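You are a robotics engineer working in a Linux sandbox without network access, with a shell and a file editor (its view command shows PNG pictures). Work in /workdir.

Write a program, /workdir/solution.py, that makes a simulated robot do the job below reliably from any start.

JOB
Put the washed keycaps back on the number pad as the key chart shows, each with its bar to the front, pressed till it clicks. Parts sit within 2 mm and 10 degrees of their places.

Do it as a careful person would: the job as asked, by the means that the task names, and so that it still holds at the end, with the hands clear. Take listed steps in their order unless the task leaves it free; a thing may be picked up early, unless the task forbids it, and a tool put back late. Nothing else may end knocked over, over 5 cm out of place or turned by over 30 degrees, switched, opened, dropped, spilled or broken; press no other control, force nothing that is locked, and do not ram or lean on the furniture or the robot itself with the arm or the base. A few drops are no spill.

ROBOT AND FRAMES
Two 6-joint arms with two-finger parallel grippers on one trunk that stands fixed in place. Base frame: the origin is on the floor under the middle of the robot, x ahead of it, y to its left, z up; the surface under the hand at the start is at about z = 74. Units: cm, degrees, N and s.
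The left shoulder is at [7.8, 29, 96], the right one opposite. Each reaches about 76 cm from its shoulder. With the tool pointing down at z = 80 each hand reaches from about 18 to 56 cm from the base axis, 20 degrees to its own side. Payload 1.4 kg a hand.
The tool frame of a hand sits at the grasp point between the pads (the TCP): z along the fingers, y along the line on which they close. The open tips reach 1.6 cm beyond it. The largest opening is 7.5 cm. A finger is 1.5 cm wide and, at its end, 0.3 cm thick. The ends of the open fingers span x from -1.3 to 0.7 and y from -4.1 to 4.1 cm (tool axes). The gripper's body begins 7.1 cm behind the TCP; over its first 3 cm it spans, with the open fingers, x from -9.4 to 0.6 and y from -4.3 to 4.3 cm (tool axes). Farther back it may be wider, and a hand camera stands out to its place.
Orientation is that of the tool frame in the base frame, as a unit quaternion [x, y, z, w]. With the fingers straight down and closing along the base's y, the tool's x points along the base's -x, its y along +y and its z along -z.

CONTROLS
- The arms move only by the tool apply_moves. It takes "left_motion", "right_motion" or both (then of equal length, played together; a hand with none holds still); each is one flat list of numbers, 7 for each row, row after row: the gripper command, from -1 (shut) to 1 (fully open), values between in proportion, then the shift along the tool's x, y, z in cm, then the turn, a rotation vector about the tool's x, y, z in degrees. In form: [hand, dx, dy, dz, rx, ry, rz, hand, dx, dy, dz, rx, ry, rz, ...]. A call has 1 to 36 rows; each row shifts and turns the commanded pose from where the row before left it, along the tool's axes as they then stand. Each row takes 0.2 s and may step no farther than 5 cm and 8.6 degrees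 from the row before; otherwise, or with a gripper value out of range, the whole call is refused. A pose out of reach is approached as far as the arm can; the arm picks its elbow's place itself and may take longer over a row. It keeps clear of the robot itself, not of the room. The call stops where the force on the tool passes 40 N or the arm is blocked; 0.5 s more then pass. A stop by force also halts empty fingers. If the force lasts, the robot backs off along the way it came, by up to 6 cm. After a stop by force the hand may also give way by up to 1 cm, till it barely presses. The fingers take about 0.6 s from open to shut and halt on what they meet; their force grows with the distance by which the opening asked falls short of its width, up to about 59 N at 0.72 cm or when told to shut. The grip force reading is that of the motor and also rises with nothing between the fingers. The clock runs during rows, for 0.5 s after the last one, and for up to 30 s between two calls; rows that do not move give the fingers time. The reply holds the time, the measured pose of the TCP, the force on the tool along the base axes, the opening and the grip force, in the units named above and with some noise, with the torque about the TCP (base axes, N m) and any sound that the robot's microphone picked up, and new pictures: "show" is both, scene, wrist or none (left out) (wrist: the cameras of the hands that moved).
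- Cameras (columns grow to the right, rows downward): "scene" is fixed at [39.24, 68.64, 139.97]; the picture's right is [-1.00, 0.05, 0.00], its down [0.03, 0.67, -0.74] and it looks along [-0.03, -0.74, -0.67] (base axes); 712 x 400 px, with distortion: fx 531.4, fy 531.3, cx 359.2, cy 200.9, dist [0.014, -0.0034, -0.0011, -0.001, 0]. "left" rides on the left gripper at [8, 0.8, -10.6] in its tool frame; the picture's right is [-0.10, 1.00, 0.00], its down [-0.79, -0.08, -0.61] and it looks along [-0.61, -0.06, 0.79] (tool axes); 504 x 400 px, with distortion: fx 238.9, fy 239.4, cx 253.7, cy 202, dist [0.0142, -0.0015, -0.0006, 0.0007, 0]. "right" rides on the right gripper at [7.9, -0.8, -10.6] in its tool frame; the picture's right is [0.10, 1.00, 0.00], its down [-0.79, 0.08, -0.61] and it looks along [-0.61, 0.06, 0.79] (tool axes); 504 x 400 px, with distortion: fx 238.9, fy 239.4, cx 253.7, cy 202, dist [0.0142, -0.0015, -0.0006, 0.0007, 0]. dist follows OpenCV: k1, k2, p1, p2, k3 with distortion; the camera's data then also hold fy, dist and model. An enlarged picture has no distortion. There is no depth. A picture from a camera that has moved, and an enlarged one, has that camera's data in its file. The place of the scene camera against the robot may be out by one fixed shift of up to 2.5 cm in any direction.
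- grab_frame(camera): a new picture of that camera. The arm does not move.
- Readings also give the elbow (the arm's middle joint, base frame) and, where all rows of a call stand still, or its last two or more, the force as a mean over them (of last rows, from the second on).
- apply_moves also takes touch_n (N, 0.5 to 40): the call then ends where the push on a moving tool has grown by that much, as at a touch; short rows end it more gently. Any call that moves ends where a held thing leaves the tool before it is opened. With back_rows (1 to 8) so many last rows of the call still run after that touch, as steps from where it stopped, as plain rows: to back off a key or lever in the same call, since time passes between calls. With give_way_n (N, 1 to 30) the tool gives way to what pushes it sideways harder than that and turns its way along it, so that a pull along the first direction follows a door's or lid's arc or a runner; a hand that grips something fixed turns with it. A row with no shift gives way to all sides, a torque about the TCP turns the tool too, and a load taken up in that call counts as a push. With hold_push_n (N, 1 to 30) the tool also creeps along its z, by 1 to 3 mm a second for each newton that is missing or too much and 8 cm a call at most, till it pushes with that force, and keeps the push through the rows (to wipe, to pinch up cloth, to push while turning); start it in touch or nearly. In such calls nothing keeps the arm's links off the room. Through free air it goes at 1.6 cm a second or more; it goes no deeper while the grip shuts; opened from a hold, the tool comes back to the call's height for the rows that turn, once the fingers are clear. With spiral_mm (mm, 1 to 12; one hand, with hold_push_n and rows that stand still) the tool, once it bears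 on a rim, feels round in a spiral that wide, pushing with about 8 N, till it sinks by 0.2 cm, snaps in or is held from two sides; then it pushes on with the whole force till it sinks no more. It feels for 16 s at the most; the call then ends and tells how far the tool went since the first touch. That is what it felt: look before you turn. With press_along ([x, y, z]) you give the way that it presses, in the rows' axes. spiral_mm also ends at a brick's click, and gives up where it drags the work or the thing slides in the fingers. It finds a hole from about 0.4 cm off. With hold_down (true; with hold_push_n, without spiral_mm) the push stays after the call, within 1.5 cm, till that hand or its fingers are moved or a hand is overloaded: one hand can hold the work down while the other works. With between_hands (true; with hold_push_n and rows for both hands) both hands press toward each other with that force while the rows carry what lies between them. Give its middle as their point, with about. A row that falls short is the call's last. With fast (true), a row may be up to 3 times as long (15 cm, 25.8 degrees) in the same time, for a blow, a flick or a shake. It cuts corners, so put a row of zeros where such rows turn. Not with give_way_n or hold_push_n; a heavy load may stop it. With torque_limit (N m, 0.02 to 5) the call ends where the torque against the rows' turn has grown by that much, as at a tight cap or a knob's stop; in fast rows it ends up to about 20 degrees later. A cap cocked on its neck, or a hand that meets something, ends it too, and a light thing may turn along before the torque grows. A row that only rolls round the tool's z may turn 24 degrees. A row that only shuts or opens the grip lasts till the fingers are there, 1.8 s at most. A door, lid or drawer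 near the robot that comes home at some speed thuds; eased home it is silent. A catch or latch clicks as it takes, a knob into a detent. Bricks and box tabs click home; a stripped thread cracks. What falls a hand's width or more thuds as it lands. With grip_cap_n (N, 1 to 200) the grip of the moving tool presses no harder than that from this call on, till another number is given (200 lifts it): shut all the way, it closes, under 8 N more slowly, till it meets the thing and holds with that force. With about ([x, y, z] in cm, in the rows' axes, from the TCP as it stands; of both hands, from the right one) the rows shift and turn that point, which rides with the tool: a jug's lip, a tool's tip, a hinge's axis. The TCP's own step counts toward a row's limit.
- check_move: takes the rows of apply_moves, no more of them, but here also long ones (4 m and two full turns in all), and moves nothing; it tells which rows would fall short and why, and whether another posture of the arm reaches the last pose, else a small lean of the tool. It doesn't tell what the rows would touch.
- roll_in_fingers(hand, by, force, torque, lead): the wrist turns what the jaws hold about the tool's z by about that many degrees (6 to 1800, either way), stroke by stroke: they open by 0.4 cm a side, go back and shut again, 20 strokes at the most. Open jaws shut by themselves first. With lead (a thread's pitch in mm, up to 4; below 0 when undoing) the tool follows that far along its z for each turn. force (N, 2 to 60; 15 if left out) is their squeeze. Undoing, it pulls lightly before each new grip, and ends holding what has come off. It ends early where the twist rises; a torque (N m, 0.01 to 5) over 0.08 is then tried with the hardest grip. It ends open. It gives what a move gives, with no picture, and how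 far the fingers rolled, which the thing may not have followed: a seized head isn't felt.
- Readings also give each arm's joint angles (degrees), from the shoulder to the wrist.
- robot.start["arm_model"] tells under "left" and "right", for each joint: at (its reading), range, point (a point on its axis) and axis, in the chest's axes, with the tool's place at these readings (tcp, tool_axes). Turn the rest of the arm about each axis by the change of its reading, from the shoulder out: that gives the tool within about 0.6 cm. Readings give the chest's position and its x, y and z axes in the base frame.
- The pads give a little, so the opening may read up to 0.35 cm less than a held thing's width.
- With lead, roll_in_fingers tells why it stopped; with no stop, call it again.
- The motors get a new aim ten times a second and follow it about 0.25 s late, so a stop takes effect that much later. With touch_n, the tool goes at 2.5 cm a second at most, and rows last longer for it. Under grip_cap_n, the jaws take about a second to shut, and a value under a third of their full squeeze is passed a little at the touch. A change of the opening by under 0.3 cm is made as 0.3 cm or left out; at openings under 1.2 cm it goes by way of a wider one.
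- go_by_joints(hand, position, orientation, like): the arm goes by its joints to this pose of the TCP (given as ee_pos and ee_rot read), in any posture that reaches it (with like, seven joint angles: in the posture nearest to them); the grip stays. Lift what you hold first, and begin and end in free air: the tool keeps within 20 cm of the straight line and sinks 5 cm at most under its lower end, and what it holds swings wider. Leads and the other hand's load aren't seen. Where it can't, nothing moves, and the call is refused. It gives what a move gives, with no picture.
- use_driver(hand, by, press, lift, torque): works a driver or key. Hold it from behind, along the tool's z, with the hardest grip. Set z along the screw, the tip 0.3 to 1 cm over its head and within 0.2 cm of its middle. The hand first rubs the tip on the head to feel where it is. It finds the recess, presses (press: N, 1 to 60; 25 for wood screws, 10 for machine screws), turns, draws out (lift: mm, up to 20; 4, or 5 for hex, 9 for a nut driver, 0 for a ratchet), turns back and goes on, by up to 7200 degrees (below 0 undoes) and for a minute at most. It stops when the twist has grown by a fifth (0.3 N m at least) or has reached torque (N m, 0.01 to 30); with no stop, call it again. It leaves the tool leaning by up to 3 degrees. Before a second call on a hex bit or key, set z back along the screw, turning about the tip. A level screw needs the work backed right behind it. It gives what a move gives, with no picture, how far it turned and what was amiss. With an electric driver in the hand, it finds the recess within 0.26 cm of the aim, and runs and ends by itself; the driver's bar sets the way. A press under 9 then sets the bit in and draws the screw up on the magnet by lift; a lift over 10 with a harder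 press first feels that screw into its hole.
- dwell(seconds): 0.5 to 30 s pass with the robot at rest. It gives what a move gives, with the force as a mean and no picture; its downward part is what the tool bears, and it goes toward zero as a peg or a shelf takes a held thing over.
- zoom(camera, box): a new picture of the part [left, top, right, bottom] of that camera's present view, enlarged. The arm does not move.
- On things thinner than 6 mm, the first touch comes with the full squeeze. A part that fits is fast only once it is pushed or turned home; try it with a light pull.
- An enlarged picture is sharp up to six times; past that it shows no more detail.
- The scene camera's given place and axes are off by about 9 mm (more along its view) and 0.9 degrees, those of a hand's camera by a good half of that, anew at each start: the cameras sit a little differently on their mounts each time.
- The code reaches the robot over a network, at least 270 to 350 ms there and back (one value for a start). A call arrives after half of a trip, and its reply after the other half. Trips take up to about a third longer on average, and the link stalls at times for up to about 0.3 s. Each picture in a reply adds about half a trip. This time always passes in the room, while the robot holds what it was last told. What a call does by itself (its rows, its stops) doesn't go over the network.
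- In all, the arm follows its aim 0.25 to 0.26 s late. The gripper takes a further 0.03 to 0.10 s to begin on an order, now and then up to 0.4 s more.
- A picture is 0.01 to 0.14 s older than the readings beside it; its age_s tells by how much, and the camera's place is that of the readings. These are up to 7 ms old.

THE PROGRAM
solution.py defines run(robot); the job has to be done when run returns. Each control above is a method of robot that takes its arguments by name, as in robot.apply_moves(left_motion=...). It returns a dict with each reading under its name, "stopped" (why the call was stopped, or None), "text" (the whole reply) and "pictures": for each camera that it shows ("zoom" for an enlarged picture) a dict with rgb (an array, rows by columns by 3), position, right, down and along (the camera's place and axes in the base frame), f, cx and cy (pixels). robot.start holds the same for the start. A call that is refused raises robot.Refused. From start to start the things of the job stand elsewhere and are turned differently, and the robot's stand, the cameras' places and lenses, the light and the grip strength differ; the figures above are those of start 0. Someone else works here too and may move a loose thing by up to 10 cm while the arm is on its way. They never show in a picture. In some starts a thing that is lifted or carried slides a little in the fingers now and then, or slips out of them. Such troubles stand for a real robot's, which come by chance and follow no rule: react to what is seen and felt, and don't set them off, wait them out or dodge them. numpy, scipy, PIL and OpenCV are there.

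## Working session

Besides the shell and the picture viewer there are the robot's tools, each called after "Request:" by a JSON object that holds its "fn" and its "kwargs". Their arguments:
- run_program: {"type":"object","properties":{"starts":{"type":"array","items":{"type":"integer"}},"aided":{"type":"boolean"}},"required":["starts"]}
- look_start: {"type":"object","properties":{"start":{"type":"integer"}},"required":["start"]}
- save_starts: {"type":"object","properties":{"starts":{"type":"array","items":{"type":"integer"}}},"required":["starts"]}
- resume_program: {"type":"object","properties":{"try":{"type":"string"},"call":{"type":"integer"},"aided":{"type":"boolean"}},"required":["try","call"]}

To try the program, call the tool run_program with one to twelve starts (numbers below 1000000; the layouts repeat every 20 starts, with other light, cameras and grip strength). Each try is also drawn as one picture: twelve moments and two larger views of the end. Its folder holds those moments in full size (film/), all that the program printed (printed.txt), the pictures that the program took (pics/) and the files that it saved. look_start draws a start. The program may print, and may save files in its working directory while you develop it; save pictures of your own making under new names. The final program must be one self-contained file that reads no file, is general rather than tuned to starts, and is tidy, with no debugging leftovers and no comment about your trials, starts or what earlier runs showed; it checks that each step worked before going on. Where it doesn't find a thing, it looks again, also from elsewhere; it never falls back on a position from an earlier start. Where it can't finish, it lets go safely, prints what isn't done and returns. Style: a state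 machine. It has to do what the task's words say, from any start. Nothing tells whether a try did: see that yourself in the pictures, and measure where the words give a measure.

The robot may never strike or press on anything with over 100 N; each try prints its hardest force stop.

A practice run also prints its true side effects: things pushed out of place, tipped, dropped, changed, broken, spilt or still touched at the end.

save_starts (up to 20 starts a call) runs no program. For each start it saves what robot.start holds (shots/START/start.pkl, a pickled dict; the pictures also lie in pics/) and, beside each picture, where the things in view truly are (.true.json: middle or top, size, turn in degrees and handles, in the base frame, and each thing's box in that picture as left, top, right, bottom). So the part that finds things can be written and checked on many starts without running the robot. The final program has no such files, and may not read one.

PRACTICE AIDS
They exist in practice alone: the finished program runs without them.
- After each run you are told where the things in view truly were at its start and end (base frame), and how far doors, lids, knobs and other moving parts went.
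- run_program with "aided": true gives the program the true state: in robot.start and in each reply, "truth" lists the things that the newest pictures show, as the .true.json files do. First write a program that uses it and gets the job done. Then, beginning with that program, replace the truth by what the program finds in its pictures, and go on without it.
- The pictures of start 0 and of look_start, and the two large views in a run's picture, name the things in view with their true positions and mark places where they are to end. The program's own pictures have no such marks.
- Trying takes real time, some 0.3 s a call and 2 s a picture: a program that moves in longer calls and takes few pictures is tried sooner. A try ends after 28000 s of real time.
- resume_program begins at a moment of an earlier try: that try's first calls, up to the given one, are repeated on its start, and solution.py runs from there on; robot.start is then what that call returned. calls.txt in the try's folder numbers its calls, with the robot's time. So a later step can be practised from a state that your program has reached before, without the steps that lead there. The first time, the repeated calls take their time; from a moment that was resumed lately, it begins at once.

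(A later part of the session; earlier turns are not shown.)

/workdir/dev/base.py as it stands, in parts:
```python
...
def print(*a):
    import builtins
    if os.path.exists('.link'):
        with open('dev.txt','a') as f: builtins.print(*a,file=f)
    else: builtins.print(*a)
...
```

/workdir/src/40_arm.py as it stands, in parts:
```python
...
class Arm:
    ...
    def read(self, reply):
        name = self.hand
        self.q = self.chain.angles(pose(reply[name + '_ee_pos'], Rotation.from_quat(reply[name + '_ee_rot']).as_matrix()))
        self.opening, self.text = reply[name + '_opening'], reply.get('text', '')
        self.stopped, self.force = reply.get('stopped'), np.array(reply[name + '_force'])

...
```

```bash
cd /workdir; cat dev/arm0.py dev/tools.py dev/lib.py dev/build0.sh dev/vis0.py; cat solution.py | tail -80
```

```text
NONE=np.zeros((0,6,4))
LAG=np.array([.28,1.0,.6,.55,.5,.45])
class Arm:
    def __init__(s,robot,hand):
        s.robot,s.hand=robot,hand;s.chain=Chain(robot.start,hand);s.reply=robot.start
        T=read(robot.start,hand);s.q=s.chain.angles(T);s.aim=s.q.copy();s.grip=1.0;s.offset=np.zeros(6)
        s.full=Picture(robot.start['pictures'][hand]);s.given=inv(T)@s.full.place;s.mount=s.given.copy();s.opening=7.5;s.hist=[]
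    @property
    def tool(s): return s.chain.tool(s.q+s.offset)
    def send(s,path,grips=None,**k):
        rows=[];A=s.chain.tool(s.aim)
        for i,q in enumerate(path):
            B=s.chain.tool(q);rows+=[s.grip if grips is None else grips[i],*twist_of(inv(A)@B)];A=B
        s.reply=r=s.robot.apply_moves(**{s.hand+'_motion':[float(x) for x in rows]},show='none',**k)
        s.aim=np.array(path[-1]);s.q=s.chain.angles(read(r,s.hand));s.opening=r[s.hand+'_opening']
        if r['stopped']: s.aim=s.q.copy()
        s.hist.append(('move',np.array(path),s.q.copy(),{a:b for a,b in r.items() if a not in('pictures','text','truth')}))
        extra=[l for l in r['text'].split('\n') if not l.startswith(('left_','right_','chest','clock','left joints','right joints','truth'))]
        if extra:log('   TEXT',extra)
        return r
    def line(s,a,b,step=4.,rot=8.):
        n=1
        while True:
            P=[a+(b-a)*k/n for k in range(n+1)];Ts=[s.chain.tool(q) for q in P]
            d=np.array([twist_of(inv(A)@B) for A,B in zip(Ts,Ts[1:])])
            if norm(d[:,:3],axis=1).max()<=step and norm(d[:,3:],axis=1).max()<=rot:return P[1:]
            n+=1
    def go(s,T,step=4.,gain=1.,**k):
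        q=s.chain.angles(T)-s.offset;assert np.isfinite(q).all(),T
        e=q-s.q;aim=np.where(np.abs(e)>.08,q+gain*LAG*np.sign(e),s.aim)
        r=s.send(s.line(s.aim,aim,step),**k);log('  go',T[:3,3],'miss',s.tool[:3,3]-T[:3,3],s.q-q,'F',r[s.hand+'_force'])
        return r
    def fingers(s,opening,n=3,**k):
        s.grip=opening/3.75-1;return s.send([s.aim]*n,**k)
    def look(s,point,z):
        u=s.full.pixels(apply(inv(s.tool@s.mount),point));half=s.full.size/z/2;u=np.clip(u,half,s.full.size-half)
        shot=s.robot.zoom(camera=s.hand,box=[int(a) for a in np.r_[u-half,u+half]])['pictures']['zoom'];p=Picture(shot)
        s.q=s.chain.angles(p.place@inv(s.given));p.world=s.tool@s.mount;p.fingers=finger_bodies(s.opening)@s.mount
        s.hist.append(('look',shot,s.q.copy(),s.offset.copy(),s.opening))
        return p
    def calibrate(s):
        p=s.look(apply(s.tool,[0,0,0]),2.6);mk=finger_marks(s.opening);res=[]
        for dz in (-1.2,-.4,.4,1.2):
            T=p.slide(shifted(inv(s.given),[0,0,dz]),mk,1.2);res.append(p.fit(T,lambda T:mk,inv(s.given),[2,2,2,.3,.3,.3]))
        T,sh,_=max(res,key=lambda r:r[1]);s.mount=inv(T);log('mount',twist_of(s.given@T),sh)
    def anchor(s,camera):
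        s.offset=s.chain.angles(camera@inv(s.mount))-s.q
def truth(r,key):
    for t in r.get('truth',[]):
        if t['name'].startswith(key):return t['centre'],t['yaw'],t['tilt'],t['foot_top_z']
def see_pad(a,PAD,seated={},z=2.2,at=None,search=.5,extra=NONE):
    p=a.look(apply(PAD,[0,0,2]) if at is None else at,z)
    T,sh,cov=fit_pad(p,inv(p.world)@PAD,seated,np.vstack([p.fingers,extra]),[1,1,1,2,2,2],search)
    if sh<.8:
        T,sh,cov=max([fit_pad(p,shifted(inv(p.world)@PAD@flat_pose(0,0,0,yaw),[0,0,dz]),seated,np.vstack([p.fingers,extra]),[2,2,2,4,4,4],1.5) for dz in (-.8,0,.8) for yaw in(-2,2)],key=lambda r:r[1]);log('  refit',sh)
    a.anchor(PAD@inv(T));p.world=a.tool@a.mount;return p,T,sh
def first_pad(a,PAD):
    p=a.look(apply(PAD,[0,0,2]),1.6);res=[]
    for dz in (-1,0,1):
      for yaw in (-3,0,3):
        res.append(fit_pad(p,shifted(inv(p.world)@PAD@flat_pose(0,0,0,yaw),[0,0,dz]),{},p.fingers,[2,2,2,4,4,4],2.5))
    T,sh,_=max(res,key=lambda r:r[1]);a.anchor(PAD@inv(T));log('first pad',sh,a.offset)
    p,T,sh=see_pad(a,PAD);log('pad',sh,a.offset)
def see_cap(a,key,C,search=.8,z=4.5):
    p=a.look(apply(C,[0,0,.5]),z);T,sh,cov=fit_cap(p,key,inv(p.world)@C,p.fingers,[1,1,1,2,2,10],search)
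    return p.world@T,sh
def grasp(side,tilt,height):
    """tool pose in the cap's frame"""
    R=pointing(side,tilt);low=R@np.array([.54*np.sign(tilt),0,1.55]);mid=R@np.array([.54*np.clip(tilt/25,-1,1)*.6,0,1.55])
    return pose([-mid[0],-mid[1],height-low[2]],R)
def pick(a,key,C,G,force=25):
    a.grip=3.2/3.75-1
    a.go(shifted(C@G,[0,0,3]));C,sh=see_cap(a,key,C,1.2,4);log('cap',C[:3,3],yaw_of(C),lean_of(C),sh)
    a.go(shifted(C@G,[0,0,1.2]));C,sh=see_cap(a,key,C,.5,5);log('cap',C[:3,3],yaw_of(C),lean_of(C),sh)
    for i in range(4):
        a.go(C@G,step=.5);C,sh=see_cap(a,key,C,.4,5);e=twist_of(inv(C@G)@a.tool);log('cap',C[:3,3],yaw_of(C),lean_of(C),sh,'off',e)
        if norm(e[:3])<.15:break
    r=a.fingers(0,6,grip_cap_n=force);log('shut',a.opening,r[a.hand+'_grasp_force'])
    C,sh=see_cap(a,key,C,.4,5);H=inv(a.tool)@C;log('held',twist_of(G@H),sh)
    a.go(shifted(a.tool,[0,0,3.5]));C,sh=see_cap(a,key,a.tool@H,.3,5);H=inv(a.tool)@C;log('held',twist_of(G@H),sh,a.opening)
    return H
def both(a,key,H,PAD,seated={},z=3):
    p,T,sh=see_pad(a,PAD,seated,z,apply(a.tool@H,[0,0,0]),.4,cap_body(key,.1)[None]@inv(H)@a.mount)
    U,sh2,_=fit_cap(p,key,inv(a.mount)@H,p.fingers,[.3,.3,.3,5,5,5],.3)
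    rel=inv(T)@U;return a.mount@U,twist_of(pose(-SPOT[key])@rel),round(sh,2),round(sh2,2)

def true_pad(robot,h='left'):
    c,yaw,*_=truth(robot.grab_frame(camera='scene'),'number');return flat_pose(c[0],c[1],74.2,yaw)
def restore(robot,hand,run):
    h,mount,given=pickle.load(open(glob.glob(f'/workdir/runs/{run}*/log.pkl')[0],'rb'))[:3]
    st=pickle.load(open('/workdir/shots/0/start.pkl','rb'))
    now=robot.start;robot.start=dict(st,**{k:v for k,v in now.items() if k.startswith(('left_','right_'))})
    a=Arm(robot,hand);robot.start=now;a.mount,a.given=mount,given;a.offset=[e for e in h if e[0]=='look'][min(3,len(h))][3];a.opening=now[hand+'_opening'];a.grip=a.opening/3.75-1
    return a,h
K=np.array([80,80,80,10,10,10])*np.pi/180
def push_q(a,F,point=(0,0,1.6),q=None):
    q=a.q if q is None else q
    J=a.chain.jacobian(q+a.offset,point);tau=np.degrees(J[:3].T@np.array(F)/100)
    return q+tau/K
def restore2(robot,hand,run,back=0):
    a,h=restore(robot,hand,run);a.aim=[e for e in h if e[0]=='move'][-1-back][1][-1].copy();a.offset=[e for e in h if e[0]=='look'][-2][3].copy();return a
def land(a,q,rise=1.2,force=3,rows=5):
    T=a.chain.tool(q);up=a.chain.angles(shifted(T,[0,0,rise]))-q
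    minor=np.abs(up)<.5;up=np.where(minor,[.45,.5,.5,.5,.5,.5],up);d=-np.sign(up)
    top=q+up-d*LAG;path=a.line(a.aim,top,1.5)+[top]
    for k in range(1,rows+1):
        s=np.where(minor,min(1,2*k/rows),k/rows);path.append(q+up*(1-s)+d*LAG)
    if force:path.append(push_q(a,[0,0,-force],q=q)+d*LAG)
    return a.send(path+[path[-1]])
def both2(a,key,H,PAD,spot,seated={},z=3.2):
    p,T,sh=see_pad(a,PAD,seated,z,apply(a.tool@H,[0,0,-.5]),.4,cap_body(key,.1)[None]@inv(H)@a.mount)
    U,sh2,_=fit_cap(p,key,inv(a.mount)@H,p.fingers,[.3,.3,.3,5,5,5],.3)
    rel=inv(T)@U;return a.mount@U,twist_of(pose(-SPOT[spot])@rel),round(sh,2),round(sh2,2)
def restore3(robot,hand,run,i):
    a,h=restore(robot,hand,run);a.aim=h[i][1][-1].copy();a.offset=[e for e in h[i:] if e[0]=='look'][1][3].copy();a.grip=-1;return a


import pickle, os, glob, builtins, time
np.set_printoptions(precision=2,suppress=True,linewidth=200)
def log(*a):
    if os.path.exists('.link'):
        with open('dev.txt','a') as f: builtins.print(*a,file=f)
    else: builtins.print(*a)
def sheet(ims,n,out='/workdir/v/m.png',scale=1,labels=None):
    H=max(i.shape[0] for i in ims);W=max(i.shape[1] for i in ims);T=[]
    for k,i in enumerate(ims):
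        t=np.zeros((H,W,3),np.uint8);t[:i.shape[0],:i.shape[1]]=np.clip(i if i.ndim==3 else i[...,None],0,255)
        t=cv2.resize(t,None,fx=scale,fy=scale,interpolation=cv2.INTER_AREA)
        if labels is not None: cv2.putText(t,str(labels[k]),(2,12),0,0.45,(255,255,0),1)
        T.append(t)
    while len(T)%n:T.append(T[0]*0)
    cv2.imwrite(out,np.vstack([np.hstack(T[i:i+n]) for i in range(0,len(T),n)])[...,::-1])
def draw(v,T,P,col=(0,255,0),im=None,s=1):
    if im is None: im=cv2.resize(np.clip(v.rgb*1.3,0,255).astype(np.uint8),None,fx=s,fy=s,interpolation=cv2.INTER_CUBIC)
    for u in (v.pixels(apply(T,P[:,:3]))+.5)*s-.5:
        if np.abs(u).max()<5000: cv2.circle(im,tuple(np.round(u*16).astype(int)),8,col,-1,cv2.LINE_AA,4)
    return im
def read(r,h): return pose(r[h+'_ee_pos'],Rotation.from_quat(r[h+'_ee_rot']).as_matrix())
import glob as _g
for _f in sorted(_g.glob('/workdir/src/[0-9]*.py'))+['/workdir/dev/tools.py']: exec(compile(open(_f).read(),_f,'exec'))
cd /workdir; cat src/[0-3]*.py dev/tools.py dev/arm0.py - > solution.py
exec(open('/workdir/dev/base.py').read());exec(open('/workdir/dev/kin.py').read())
import glob
from scipy.optimize import least_squares
PITCH=1.905
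KEYS={'lock':(0,0),'slash':(1,0),'star':(2,0),'minus':(3,0),'seven':(0,1),'eight':(1,1),'nine':(2,1),'plus':(3,1.5),'four':(0,2),'five':(1,2),'six':(2,2),'one':(0,3),'two':(1,3),'three':(2,3),'enter':(3,3.5),'zero':(.5,4),'dot':(2,4)}
SPOT={k:np.array([(c-1.5)*PITCH,(2-r)*PITCH]) for k,(c,r) in KEYS.items()}
GRID=np.array(list(SPOT.values()))
inv=np.linalg.inv
def app(T,P): return P@T[:3,:3].T+T[:3,3]
def twist(x): return pose(x[:3],Rot.from_rotvec(x[3:6]).as_matrix())
class View:
    def __init__(s,p):
        s.f=p['f'];s.c=np.array([p['cx'],p['cy']]);s.rgb=p['rgb']
        s.K=np.array([[s.f,0,s.c[0]],[0,s.f,s.c[1]],[0,0,1]])
        if 'dist' in p:
            K=s.K.copy();K[1,1]=p['fy'];s.rgb=cv2.undistort(s.rgb,K,np.array(p['dist'],float),None,s.K)
        s.img=s.rgb.astype(np.float32)
        s.T=pose(p['position'],Rot.from_matrix(np.array([p['right'],p['down'],p['along']]).T).as_matrix())
    def px(s,X): return X[...,:2]/X[...,2:]*s.f+s.c
    def ray(s,uv): return np.concatenate([(uv-s.c)/s.f,np.ones(uv.shape[:-1]+(1,))],-1)
    def ground(s,uv,z):
        d=s.ray(uv)@s.T[:3,:3].T;return s.T[:3,3]+d*((z-s.T[2,3])/d[...,2:])
def measure(v,uv,n,w,R):
    """w: (N,3) colour weights, signed along n; all-zero row = any edge"""
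    k=np.arange(-R-2,R+2.01,0.5);t=np.stack([-n[:,1],n[:,0]],1)
    prof=0
    for o in (-1.5,-.5,.5,1.5):
        g=(uv[:,None]+k[None,:,None]*n[:,None]+o*t[:,None]).astype(np.float32)
        prof=prof+cv2.remap(v.img,g[...,0],g[...,1],cv2.INTER_CUBIC,borderMode=cv2.BORDER_REPLICATE)/4
    d=(prof[:,4:]-prof[:,:-4])+(prof[:,3:-1]-prof[:,1:-3]);k=k[2:-2]
    any_=~w.any(1)
    dc=d-d.mean(2,keepdims=True)
    s=np.where(any_[:,None],np.sqrt(d.mean(2)**2+6*(dc**2).mean(2)),np.einsum('nkc,nc->nk',d,w))
    peak=(s[:,1:-1]>=s[:,:-2])&(s[:,1:-1]>s[:,2:])
    sc=np.where(peak,s[:,1:-1],0)*np.exp(-.5*(k[1:-1]/(R*.8))**2)
    i=sc.argmax(1)+1;a=np.arange(len(i))
    l,m,r=s[a,i-1],s[a,i],s[a,i+1]
    off=k[i]+0.5*np.clip(.5*(l-r)/np.minimum(l-2*m+r,-1e-6),-1,1)
    return off,np.where(sc.max(1)>0,m,0)
def ring(hx,hy,r,z,n=4):
    a=np.linspace(0,np.pi/2,n)
    return np.concatenate([np.c_[sx*(hx-r)+r*np.cos(a+k*np.pi/2),sy*(hy-r)+r*np.sin(a+k*np.pi/2),a*0+z] for k,(sx,sy) in enumerate([(1,1),(-1,1),(-1,-1),(1,-1)])])
def red_blobs(v):
    i=cv2.GaussianBlur(v.img,(0,0),0.8)+6
    red=np.log(i[...,0]/np.maximum(i[...,1],i[...,2]));m=(red>0.4)&(i[...,1]<1.35*i[...,2])
    n,l,st,c=cv2.connectedComponentsWithStats(m.astype(np.uint8))
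    H,W=m.shape;a=st[1:,4];ok=(a>=4)&(st[1:,0]>0)&(st[1:,1]>0)&(st[1:,0]+st[1:,2]<W)&(st[1:,1]+st[1:,3]<H)
    if ok.sum()<3:return c[:0]
    ok&=a>0.35*np.median(a[ok])
    return c[1:][ok]
def pad_init(v,guess=None):
    uv=red_blobs(v);xy=v.ground(uv,75.3)[:,:2];best=(-1,)
    mid=np.argsort(np.linalg.norm(xy-np.median(xy,0),axis=1))[:2]
    for yaw in (np.arange(0,360,4) if guess is None else guess+np.arange(-10,11,2)):
      for sc in (.85,1,1.15):
        G=GRID@rv([0,0,yaw])[:2,:2].T*sc
        for i in mid:
            D=np.linalg.norm((G[None,:,None]-G[:,None,None]+xy[i])-xy[None,None],axis=3)
            s=np.exp(-(D.min(1)/.45)**2).sum(1);j=s.argmax()
            if s[j]>best[0]:best=(s[j],D[j].argmin(0),D[j].min(0))
    _,idx,d=best;ok=d<.7
    for it in range(3):
        _,r,t=cv2.solvePnP(np.c_[GRID,GRID[:,0]*0+1.25][idx[ok]],uv[ok],v.K,None,flags=cv2.SOLVEPNP_SQPNP)
        T=pose(t[:,0],cv2.Rodrigues(r)[0]);D=np.linalg.norm(v.px(app(T,np.c_[GRID,GRID[:,0]*0+1.25]))[:,None]-uv,axis=2)
        idx=D.argmin(0);ok=D.min(0)<.25*v.f/t[2,0]
    return T,ok.sum(),len(ok)
def draw(v,T,P,col=(0,255,0),im=None,s=2):
    if im is None: im=cv2.resize(np.clip(v.img*1.5,0,255).astype(np.uint8),None,fx=s,fy=s,interpolation=cv2.INTER_CUBIC)
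    for u in (v.px(app(T,P))+.5)*s-.5:
        if np.abs(u).max()<5000: cv2.circle(im,tuple(np.round(u*16).astype(int)),10,col,-1,cv2.LINE_AA,4)
    return im
def planes(V):
    from scipy.spatial import ConvexHull
    return ConvexHull(V).equations
def hidden(eye,P,bodies):
    out=np.zeros(len(P),bool)
    for E in bodies:
        a=P@E[:,:3].T+E[:,3];b=(eye@E[:,:3].T+E[:,3])-a
        with np.errstate(all='ignore'): t=-a/b
        lo=np.where(b<0,t,0).max(1);hi=np.where(b>0,t,1).min(1)
        out|=np.maximum(lo,0)+1e-4<np.minimum(hi,1)
    return out
def seg_samples(v,T,V,segs,step=4):
    uv=v.px(app(T,V));S=[]
    for i,j,k in segs:
        L=np.linalg.norm(uv[i]-uv[j]);n=int((L-3)//step)
        for l in (np.arange(n)-(n-1)/2)*step/max(L,1e-6)+.5:S.append((i,j,l,k))
    S=np.array(S).reshape(-1,4);return S[:,0].astype(int),S[:,1].astype(int),S[:,2],S[:,3].astype(int)
def sil(v,T,V,off,k):
    uv=v.px(app(T,V));h=cv2.convexHull(uv.astype(np.float32),returnPoints=False,clockwise=True)[:,0]
    return [(a+off,b+off,k) for a,b in zip(h,np.roll(h,-1))]
def geom(v,T,V,i,j,l):
    a=v.px(app(T,V[i]));b=v.px(app(T,V[j]));P=V[i]+(V[j]-V[i])*l[:,None]
    t=(b-a)/np.linalg.norm(b-a,axis=1)[:,None]
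    return P,v.px(app(T,P)),np.stack([t[:,1],-t[:,0]],1)   # n points inside for CCW (seen from the eye) loops
def rect(hx,hy,z): return np.array([[hx,hy,z],[-hx,hy,z],[-hx,-hy,z],[hx,-hy,z]])
def loop(off,n,k): return [(off+i,off+(i+1)%n,k) for i in range(n)]
        T,sh,cov=max([fit_pad(p,shifted(inv(p.world)@PAD@flat_pose(0,0,0,yaw),[0,0,dz]),seated,np.vstack([p.fingers,extra]),[2,2,2,4,4,4],1.5) for dz in (-.8,0,.8) for yaw in(-2,2)],key=lambda r:r[1]);log('  refit',sh)
    a.anchor(PAD@inv(T));p.world=a.tool@a.mount;return p,T,sh
def first_pad(a,PAD):
    p=a.look(apply(PAD,[0,0,2]),1.6);res=[]
    for dz in (-1,0,1):
      for yaw in (-3,0,3):
        res.append(fit_pad(p,shifted(inv(p.world)@PAD@flat_pose(0,0,0,yaw),[0,0,dz]),{},p.fingers,[2,2,2,4,4,4],2.5))
    T,sh,_=max(res,key=lambda r:r[1]);a.anchor(PAD@inv(T));log('first pad',sh,a.offset)
    p,T,sh=see_pad(a,PAD);log('pad',sh,a.offset)
def see_cap(a,key,C,search=.8,z=4.5):
    p=a.look(apply(C,[0,0,.5]),z);T,sh,cov=fit_cap(p,key,inv(p.world)@C,p.fingers,[1,1,1,2,2,10],search)
    return p.world@T,sh
def grasp(side,tilt,height):
    """tool pose in the cap's frame"""
    R=pointing(side,tilt);low=R@np.array([.54*np.sign(tilt),0,1.55]);mid=R@np.array([.54*np.clip(tilt/25,-1,1)*.6,0,1.55])
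    return pose([-mid[0],-mid[1],height-low[2]],R)
def pick(a,key,C,G,force=25):
    a.grip=3.2/3.75-1
    a.go(shifted(C@G,[0,0,3]));C,sh=see_cap(a,key,C,1.2,4);log('cap',C[:3,3],yaw_of(C),lean_of(C),sh)
    a.go(shifted(C@G,[0,0,1.2]));C,sh=see_cap(a,key,C,.5,5);log('cap',C[:3,3],yaw_of(C),lean_of(C),sh)
    for i in range(4):
        a.go(C@G,step=.5);C,sh=see_cap(a,key,C,.4,5);e=twist_of(inv(C@G)@a.tool);log('cap',C[:3,3],yaw_of(C),lean_of(C),sh,'off',e)
        if norm(e[:3])<.15:break
    r=a.fingers(0,6,grip_cap_n=force);log('shut',a.opening,r[a.hand+'_grasp_force'])
    C,sh=see_cap(a,key,C,.4,5);H=inv(a.tool)@C;log('held',twist_of(G@H),sh)
    a.go(shifted(a.tool,[0,0,3.5]));C,sh=see_cap(a,key,a.tool@H,.3,5);H=inv(a.tool)@C;log('held',twist_of(G@H),sh,a.opening)
    return H
def both(a,key,H,PAD,seated={},z=3):
    p,T,sh=see_pad(a,PAD,seated,z,apply(a.tool@H,[0,0,0]),.4,cap_body(key,.1)[None]@inv(H)@a.mount)
    U,sh2,_=fit_cap(p,key,inv(a.mount)@H,p.fingers,[.3,.3,.3,5,5,5],.3)
    rel=inv(T)@U;return a.mount@U,twist_of(pose(-SPOT[key])@rel),round(sh,2),round(sh2,2)

def true_pad(robot,h='left'):
    c,yaw,*_=truth(robot.grab_frame(camera='scene'),'number');return flat_pose(c[0],c[1],74.2,yaw)
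def restore(robot,hand,run):
    h,mount,given=pickle.load(open(glob.glob(f'/workdir/runs/{run}*/log.pkl')[0],'rb'))[:3]
    st=pickle.load(open('/workdir/shots/0/start.pkl','rb'))
    now=robot.start;robot.start=dict(st,**{k:v for k,v in now.items() if k.startswith(('left_','right_'))})
    a=Arm(robot,hand);robot.start=now;a.mount,a.given=mount,given;a.offset=[e for e in h if e[0]=='look'][min(3,len(h))][3];a.opening=now[hand+'_opening'];a.grip=a.opening/3.75-1
    return a,h
K=np.array([80,80,80,10,10,10])*np.pi/180
def push_q(a,F,point=(0,0,1.6),q=None):
    q=a.q if q is None else q
    J=a.chain.jacobian(q+a.offset,point);tau=np.degrees(J[:3].T@np.array(F)/100)
    return q+tau/K
def restore2(robot,hand,run,back=0):
    a,h=restore(robot,hand,run);a.aim=[e for e in h if e[0]=='move'][-1-back][1][-1].copy();a.offset=[e for e in h if e[0]=='look'][-2][3].copy();return a
def land(a,q,rise=1.2,force=3,rows=5):
    T=a.chain.tool(q);up=a.chain.angles(shifted(T,[0,0,rise]))-q
    minor=np.abs(up)<.5;up=np.where(minor,[.45,.5,.5,.5,.5,.5],up);d=-np.sign(up)
    top=q+up-d*LAG;path=a.line(a.aim,top,1.5)+[top]
    for k in range(1,rows+1):
        s=np.where(minor,min(1,2*k/rows),k/rows);path.append(q+up*(1-s)+d*LAG)
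    if force:path.append(push_q(a,[0,0,-force],q=q)+d*LAG)
    return a.send(path+[path[-1]])
def both2(a,key,H,PAD,spot,seated={},z=3.2):
    p,T,sh=see_pad(a,PAD,seated,z,apply(a.tool@H,[0,0,-.5]),.4,cap_body(key,.1)[None]@inv(H)@a.mount)
    U,sh2,_=fit_cap(p,key,inv(a.mount)@H,p.fingers,[.3,.3,.3,5,5,5],.3)
    rel=inv(T)@U;return a.mount@U,twist_of(pose(-SPOT[spot])@rel),round(sh,2),round(sh2,2)
def restore3(robot,hand,run,i):
    a,h=restore(robot,hand,run);a.aim=h[i][1][-1].copy();a.offset=[e for e in h[i:] if e[0]=='look'][1][3].copy();a.grip=-1;return a
def run(robot):
  try:
    L=restore3(robot,'left','013',22);key='star';spot='one'
    PAD=flat_pose(48.5,5,74.2,-90);G=grasp(90,10,.7);H=inv(G)
    for z in (3.2,5):
        H,rel,*sh=both2(L,key,H,PAD,spot,z=z);log(rel,sh,twist_of(G@H))
    q0=L.q.copy()
    for F in (8,13,17,21,25):
        q=push_q(L,[0,0,-F],H[:3,3])+[0,.8,.3,0,0,0]
        r=L.send(L.line(L.aim,q,2)+[q]*2);log(F,L.aim-L.q,r['left_ee_pos'],r['left_force'],L.opening)
        H,rel,*sh=both2(L,key,H,PAD,spot);log('    ',rel,sh,twist_of(G@H))
        if r['stopped'] or 'snap' in r['text']:break
    L.send(L.line(L.aim,q0,3)+[q0]);H,rel,*sh=both2(L,key,H,PAD,spot);log('eased',rel,sh,twist_of(G@H))
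    L.fingers(L.opening+.5,2);log(L.opening)
    L.go(shifted(L.tool,[0,0,2]))
    p,T,sh=see_pad(L,PAD,{},3);U,sh2,_=fit_cap(p,key,T@pose(SPOT[spot]+[0,0,1.5]),p.fingers,[.3,.3,.3,5,5,5],.3);log(twist_of(pose(-SPOT[spot])@inv(T)@U),sh,sh2)
    log(truth(robot.grab_frame(camera='left'),'star'))
  finally:
    pickle.dump((L.hist,L.mount,L.given),open('log.pkl','wb'))
```

View /workdir/start0/pics/000_scene.png

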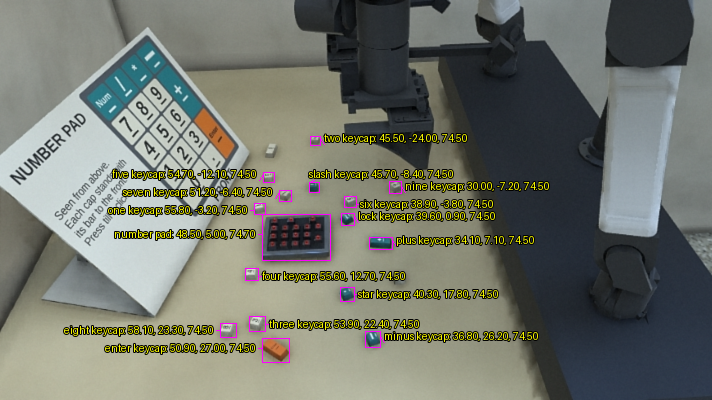

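```bash
cd /workdir; ls shots/0 shots/0/pics; python3 -c "
import json,glob
print(open(glob.glob('shots/0/pics/*scene.true.json')[0]).read()[:1800])
"; python3 dev/mont.py v/m.png 3 shots/0/pics/*left.png shots/0/pics/*right.png shots/3/pics/*left.png shots/9/pics/*left.png shots/9/pics/*right.png shots/11/pics/*left.png; cat dev/mont.py; ls runs/015_start20 runs/015_start20/*/ | head -40
```

```text
shots/0:
pics
start.pkl

shots/0/pics:
000_left.json
000_left.png
000_left.true.json
000_right.json
000_right.png
000_right.true.json
000_scene.json
000_scene.png
000_scene.true.json
{"time_s": 0.0, "things": [{"name": "number pad", "centre": [48.5, 5.0, 74.7], "size": [9.4, 11.3, 1.5], "yaw": -90.0, "tilt": 0, "foot_top_z": [74.0, 75.5], "box": [262, 214, 330, 260]}, {"name": "lock keycap", "centre": [39.6, 0.9, 74.5], "size": [1.8, 1.8, 1.1], "yaw": -57.0, "tilt": 0, "foot_top_z": [74.0, 75.1], "box": [341, 213, 354, 225]}, {"name": "slash keycap", "centre": [45.7, -8.4, 74.5], "size": [1.8, 1.8, 1.1], "yaw": -91.0, "tilt": 0, "foot_top_z": [74.0, 75.1], "box": [309, 182, 319, 192]}, {"name": "star keycap", "centre": [40.3, 17.8, 74.5], "size": [1.8, 1.8, 1.1], "yaw": -68.0, "tilt": 0, "foot_top_z": [74.0, 75.1], "box": [340, 287, 354, 301]}, {"name": "minus keycap", "centre": [36.8, 26.2, 74.5], "size": [1.8, 1.8, 1.1], "yaw": -72.0, "tilt": 0, "foot_top_z": [74.0, 75.1], "box": [365, 331, 380, 347]}, {"name": "seven keycap", "centre": [51.2, -6.4, 74.5], "size": [1.8, 1.8, 1.1], "yaw": -27.0, "tilt": 0, "foot_top_z": [74.0, 75.1], "box": [279, 190, 291, 201]}, {"name": "eight keycap", "centre": [58.1, 23.3, 74.5], "size": [1.8, 1.8, 1.1], "yaw": -100.0, "tilt": 0, "foot_top_z": [74.0, 75.1], "box": [220, 323, 236, 337]}, {"name": "nine keycap", "centre": [30.0, -7.2, 74.5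], "size": [1.8, 1.8, 1.1], "yaw": -62.0, "tilt": 0, "foot_top_z": [74.0, 75.1], "box": [389, 181, 401, 193]}, {"name": "plus keycap", "centre": [34.1, 7.1, 74.5], "size": [1.8, 3.7, 1.1], "yaw": -98.0, "tilt": 0, "foot_top_z": [74.0, 75.1], "box": [369, 237, 392, 249]}, {"name": "four keycap", "centre": [55.6, 12.7, 74.5], "size": [1.8, 1.8, 1.1], "yaw": -93.0, "tilt": 0, "foot_top_z": [74.0, 75.1], "box": [245, 268, 258, 280]}, {"name": "five keycap", "centre": [54.7, -12.1, 74.5], "size": [1.8, 1.8, 1.1], "yaw": -80.0, "tilt": 0, "foot_top_z": [74.0, 75.1], "box": [263, 172, 
import sys,cv2,numpy as np
out=sys.argv[1];n=int(sys.argv[2]);fs=sys.argv[3:]
ims=[cv2.imread(f) for f in fs]
H=max(i.shape[0] for i in ims);W=max(i.shape[1] for i in ims)
T=[]
for f,i in zip(fs,ims):
    t=np.zeros((H,W,3),np.uint8);t[:i.shape[0],:i.shape[1]]=i
    cv2.putText(t,f.split('/')[-1][:-4],(3,14),0,0.5,(0,255,255),1);T.append(t)
while len(T)%n:T.append(T[0]*0)
cv2.imwrite(out,np.vstack([np.hstack(T[i:i+n]) for i in range(0,len(T),n)]))
runs/015_start20:
calls.txt
dev.txt
film
film.png
log.pkl
pics
printed.txt
solution.py

runs/015_start20/film/:
00_0s.png
01_6s.png
02_12s.png
03_12s.png
04_18s.png
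05_24s.png
06_29s.png
07_34s.png
08_41s.png
09_41s.png
10_46s.png
11_47s.png

runs/015_start20/pics/:
033_zoom.json
033_zoom.png
034_zoom.json
034_zoom.png
036_zoom.json
036_zoom.png
038_zoom.json
038_zoom.png
041_zoom.json
041_zoom.png
043_zoom.json
043_zoom.png
047_zoom.json
047_zoom.png
048_left.json
```

View /workdir/v/m.png

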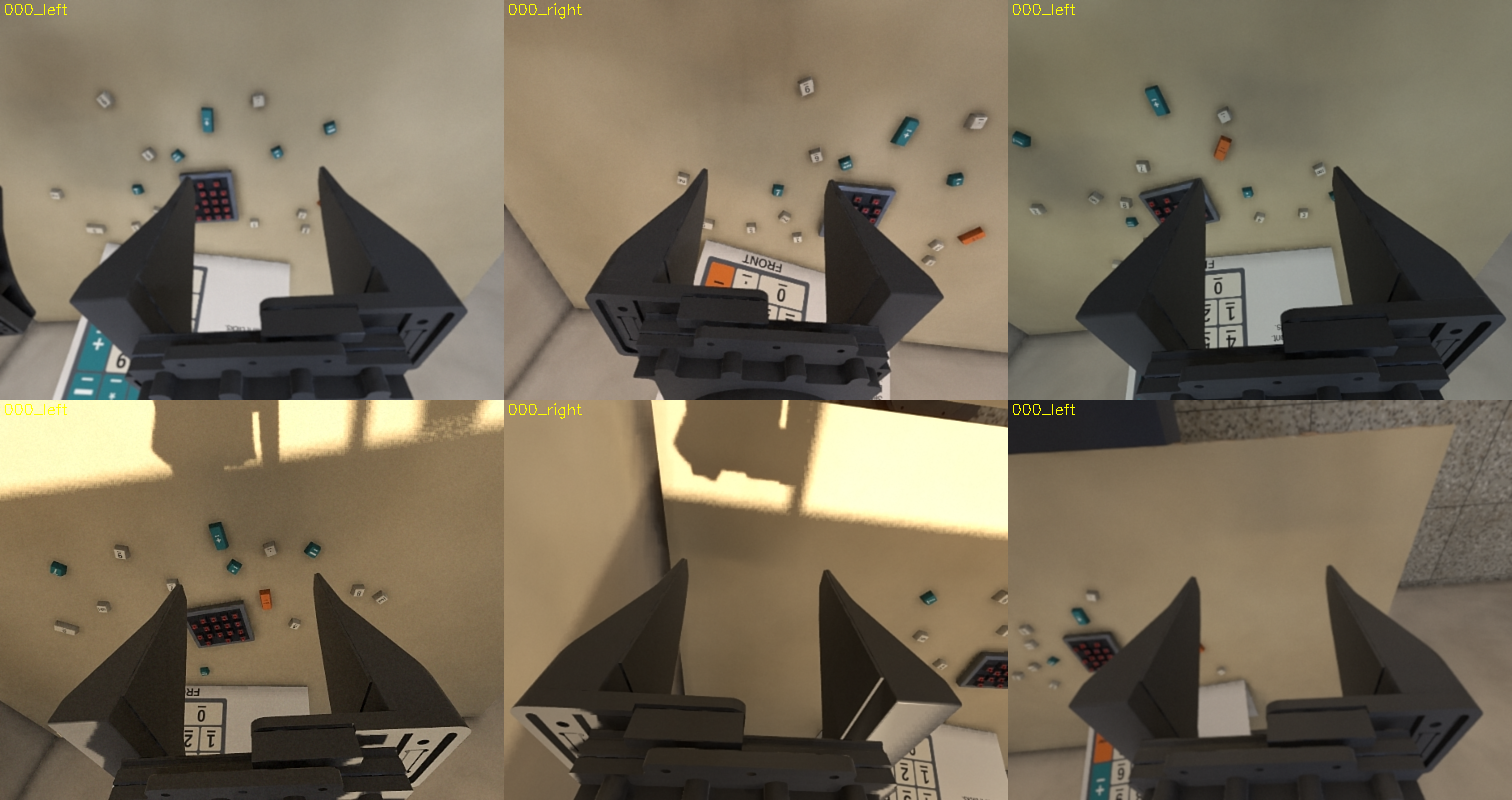

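```bash
cd /workdir; python3 - <<'E'
import json,glob,pickle,numpy as np
for s in range(20):
    th={}
    for f in glob.glob(f'shots/{s}/pics/*.true.json'):
        for t in json.load(open(f))['things']: th[t['name'].split()[0]]=t
    st=pickle.load(open(f'shots/{s}/start.pkl','rb'))
    p=th.get('number')
    print(s,'pad',p['centre'][:2],p['yaw'],len(th)-1,'L',np.round(st['left_ee_pos']),'R',np.round(st['right_ee_pos']),'cam',np.round(st['pictures']['scene']['position']))
    print('    ',' '.join(f"{k}({t['centre'][0]:.0f},{t['centre'][1]:.0f},{t['yaw']:.0f})" for k,t in th.items() if k!='number'))
E
```

```text
0 pad [48.5, 5.0] -90.0 15 L [ 30.  14. 101.] R [ 32. -11.  96.] cam [ 39.  69. 140.]
     lock(40,1,-57) slash(46,-8,-91) star(40,18,-68) minus(37,26,-72) seven(51,-6,-27) eight(58,23,-100) nine(30,-7,-62) plus(34,7,-98) four(56,13,-93) five(55,-12,-80) six(39,-4,-64) one(56,-3,-73) two(46,-24,-11) three(54,22,-109) enter(51,27,-128)
1 pad [48.5, 10.0] -90.0 15 L [37. 26. 96.] R [ 28. -43.  96.] cam [ 19.  74. 134.]
     lock(57,4,-104) slash(34,-13,-100) star(47,22,-109) minus(30,21,-114) seven(40,-2,-104) eight(49,28,-136) nine(32,-4,-86) plus(40,18,-79) four(62,22,-89) five(55,-7,-13) six(62,-8,-86) one(45,2,-93) two(47,-15,-111) three(52,37,27) enter(49,33,-84)
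2 pad [48.5, 0.0] -90.0 15 L [32. 11. 96.] R [ 35. -18.  96.] cam [ 11. -10. 167.]
     lock(49,-10,-113) slash(39,-13,-57) star(45,13,-126) minus(44,29,-117) seven(35,-9,-105) eight(54,18,175) nine(34,-16,-131) plus(37,-0,-134) four(44,8,143) five(43,-9,-122) six(48,-16,-87) one(54,-12,-93) two(49,-25,-65) three(59,28,-83) enter(48,23,-101)
3 pad [49.1, -2.7] -171.0 15 L [31. 13. 99.] R [ 35. -19.  96.] cam [ 11.  71. 114.]
     lock(52,-13,-93) slash(34,-22,-39) star(48,10,95) minus(50,25,-66) seven(40,-6,-97) eight(44,22,-158) nine(47,-12,-108) plus(31,-0,-82) four(54,11,-118) five(61,-5,-86) six(45,-17,-62) one(57,-12,-80) two(47,-28,-97) three(54,19,86) enter(39,7,-121)
4 pad [48.5, 15.0] -90.0 15 L [ 29.  27. 103.] R [ 30. -40.  99.] cam [ 20.  76. 142.]
     lock(38,9,-52) slash(30,-6,-78) star(42,28,-43) minus(54,44,-65) seven(36,3,-114) eight(56,23,-95) nine(40,-3,-83) plus(32,22,-126) four(49,32,-98) five(44,7,-85) six(48,1,-40) one(50,7,-90) two(54,-5,-104) three(55,36,-53) enter(49,36,3)
5 pad [48.8, 13.6] 95.0 15 L [29. 27. 96.] R [ 30. -40.  96.] cam [  8.  85. 112.]
     lock(59,13,153) slash(45,-14,-86) star(52,27,-118) minus(39,38,-71) seven(42,1,-141) eight(43,39,-55) nine(38,-5,-86) plus(35,23,-120) four(58,22,-108) five(57,-2,-68) six(49,0,57) one(56,4,-79) two(42,-3,-86) three(50,32,-137) enter(44,26,-70)
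6 pad [53.5, 15.0] -90.0 15 L [33. 21. 99.] R [ 29. -41.  96.] cam [ 20.  71. 145.]
     lock(53,6,59) slash(47,-12,-45) star(62,21,-139) minus(37,30,-99) seven(45,1,-174) eight(54,38,-27) nine(37,5,-92) plus(37,20,-86) four(64,26,-102) five(49,-6,-117) six(50,-0,-85) one(61,7,19) two(61,1,-125) three(70,35,-69) enter(50,26,-108)
7 pad [50.3, 4.2] 173.0 15 L [36. 17. 96.] R [ 31. -12.  96.] cam [ -5.  61. 104.]
     lock(50,-7,-71) slash(32,-10,-104) star(61,5,107) minus(52,21,-104) seven(37,-7,-142) eight(58,13,-115) nine(36,-3,-99) plus(38,7,-118) four(58,18,-99) five(54,-11,-88) six(58,-12,-85) one(62,-2,-108) two(39,-16,-137) three(60,23,-105) enter(40,13,-102)
8 pad [48.5, 0.0] -90.0 15 L [ 27.  44. 101.] R [ 28. -18.  99.] cam [ 30.  90. 104.]
     lock(62,-2,-87) slash(34,-13,-19) star(40,-2,-95) minus(32,15,-79) seven(33,-4,-93) eight(44,12,-79) nine(45,-18,171) plus(36,5,-78) four(51,11,-109) five(59,-6,-100) six(61,-14,-71) one(52,-17,-34) two(48,-23,-84) three(51,15,-56) enter(51,20,30)
9 pad [52.8, 4.1] 5.0 15 L [31. 13. 96.] R [ 26. -46.  96.] cam [  5.  68. 110.]
     lock(67,-2,-87) slash(38,-18,52) star(41,9,-131) minus(40,20,-126) seven(43,-1,-91) eight(48,28,-96) nine(37,-7,-106) plus(36,8,-84) four(54,18,-117) five(61,-14,-101) six(46,-15,-12) one(60,-6,-139) two(53,-7,-106) three(50,32,-136) enter(48,13,-88)
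10 pad [48.5, 5.0] -90.0 15 L [26. 47. 98.] R [ 35. -18.  96.] cam [ 21.  61. 160.]
     lock(46,-6,-64) slash(43,-24,-82) star(50,15,-88) minus(36,28,-21) seven(42,-9,110) eight(49,20,-173) nine(31,-2,-61) plus(36,4,-86) four(58,21,-76) five(53,-16,-65) six(47,-12,-85) one(52,-11,-118) two(50,-18,-97) three(58,28,47) enter(49,27,-76)
11 pad [53.5, 15.0] -90.0 15 L [ 23.  50. 101.] R [27. -5. 99.] cam [ 27.  19. 173.]
     lock(55,4,-58) slash(50,-6,-56) star(53,27,-98) minus(57,32,-79) seven(50,3,6) eight(65,22,-113) nine(40,2,60) plus(43,16,-91) four(63,28,-96) five(59,-6,-109) six(46,4,-83) one(56,-1,-167) two(64,-0,-134) three(64,40,31) enter(54,36,-71)
12 pad [48.5, 10.0] -90.0 15 L [31. 24. 96.] R [33. -8. 96.] cam [ 10.  80. 109.]
     lock(37,7,-83) slash(40,-10,-96) star(50,26,140) minus(44,38,136) seven(40,3,-79) eight(51,19,-46) nine(35,-1,-72) plus(43,20,-110) four(58,26,-104) five(51,-3,-100) six(53,-9,-45) one(43,-1,-77) two(48,-8,-66) three(54,30,-50) enter(35,21,-38)
13 pad [48.5, 0.0] -90.0 15 L [31. 12. 96.] R [ 31. -13.  98.] cam [  4.  66. 104.]
     lock(36,-5,-94) slash(36,-20,-66) star(57,7,-86) minus(52,27,-82) seven(36,-13,29) eight(51,22,-76) nine(43,-16,-174) plus(38,-0,-128) four(48,18,-104) five(54,-18,-133) six(45,-9,-61) one(48,-15,-48) two(49,-19,-110) three(56,23,-78) enter(39,13,-158)
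14 pad [48.5, 0.0] -90.0 15 L [32. 10. 96.] R [ 30. -14. 100.] cam [  9.  65. 137.]
     lock(48,-14,-95) slash(35,-20,141) star(61,5,-97) minus(30,17,-84) seven(34,-1,-114) eight(60,17,-72) nine(38,-10,-105) plus(33,6,-100) four(47,9,-125) five(42,-10,-86) six(43,-15,-88) one(58,-11,168) two(48,-22,-116) three(51,27,-94) enter(45,14,-75)
15 pad [48.5, 5.0] -90.0 15 L [ 29.  17. 100.] R [ 27. -45. 101.] cam [ 10.  74. 105.]
     lock(50,-6,-90) slash(42,-16,-85) star(37,14,107) minus(51,32,180) seven(39,1,-103) eight(47,24,-82) nine(30,-4,-119) plus(32,5,-84) four(50,14,-117) five(64,-5,-112) six(36,-9,-50) one(54,-6,-85) two(54,-19,-74) three(47,18,-118) enter(41,17,-130)
16 pad [48.5, -5.0] -90.0 15 L [28. 44. 96.] R [ 36. -23.  96.] cam [ 25.  36. 173.]
     lock(38,-13,-89) slash(47,-32,-111) star(39,6,-85) minus(41,17,-101) seven(52,-17,98) eight(59,12,-101) nine(41,-25,-109) plus(34,4,-122) four(64,-6,-61) five(57,-24,-75) six(44,-18,-58) one(57,-19,-65) two(36,-22,-93) three(53,7,-93) enter(59,1,43)
17 pad [54.0, 16.0] -60.0 15 L [31. 25. 96.] R [ 29. -40.  96.] cam [ 18.  84. 114.]
     lock(54,3,-93) slash(42,1,-48) star(55,28,-130) minus(59,44,-71) seven(49,3,-110) eight(69,29,-106) nine(36,4,115) plus(41,26,-105) four(60,29,-93) five(67,7,-98) six(42,6,-84) one(48,-1,-120) two(61,0,-130) three(64,40,-50) enter(50,28,-19)
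18 pad [53.9, 7.1] 174.0 15 L [34. 20. 99.] R [ 27. -45.  96.] cam [ 24.  73. 125.]
     lock(43,-7,-115) slash(43,-15,-56) star(58,17,-135) minus(51,28,-129) seven(53,-6,112) eight(58,23,-98) nine(37,-7,-110) plus(38,5,-112) four(64,9,-15) five(48,-15,-113) six(55,-13,-97) one(62,-10,-102) two(45,-21,-1) three(58,32,-80) enter(44,18,-89)
19 pad [48.5, 10.0] -90.0 15 L [23. 50. 99.] R [ 29. -42. 100.] cam [ 20.   4. 180.]
     lock(38,9,-112) slash(40,-17,-83) star(52,20,-77) minus(43,36,-91) seven(37,4,77) eight(48,33,-56) nine(45,-10,-87) plus(36,20,-121) four(58,13,-79) five(45,-14,-93) six(40,-8,-42) one(50,-8,180) two(57,-10,-133) three(53,31,-115) enter(43,22,-126)
```

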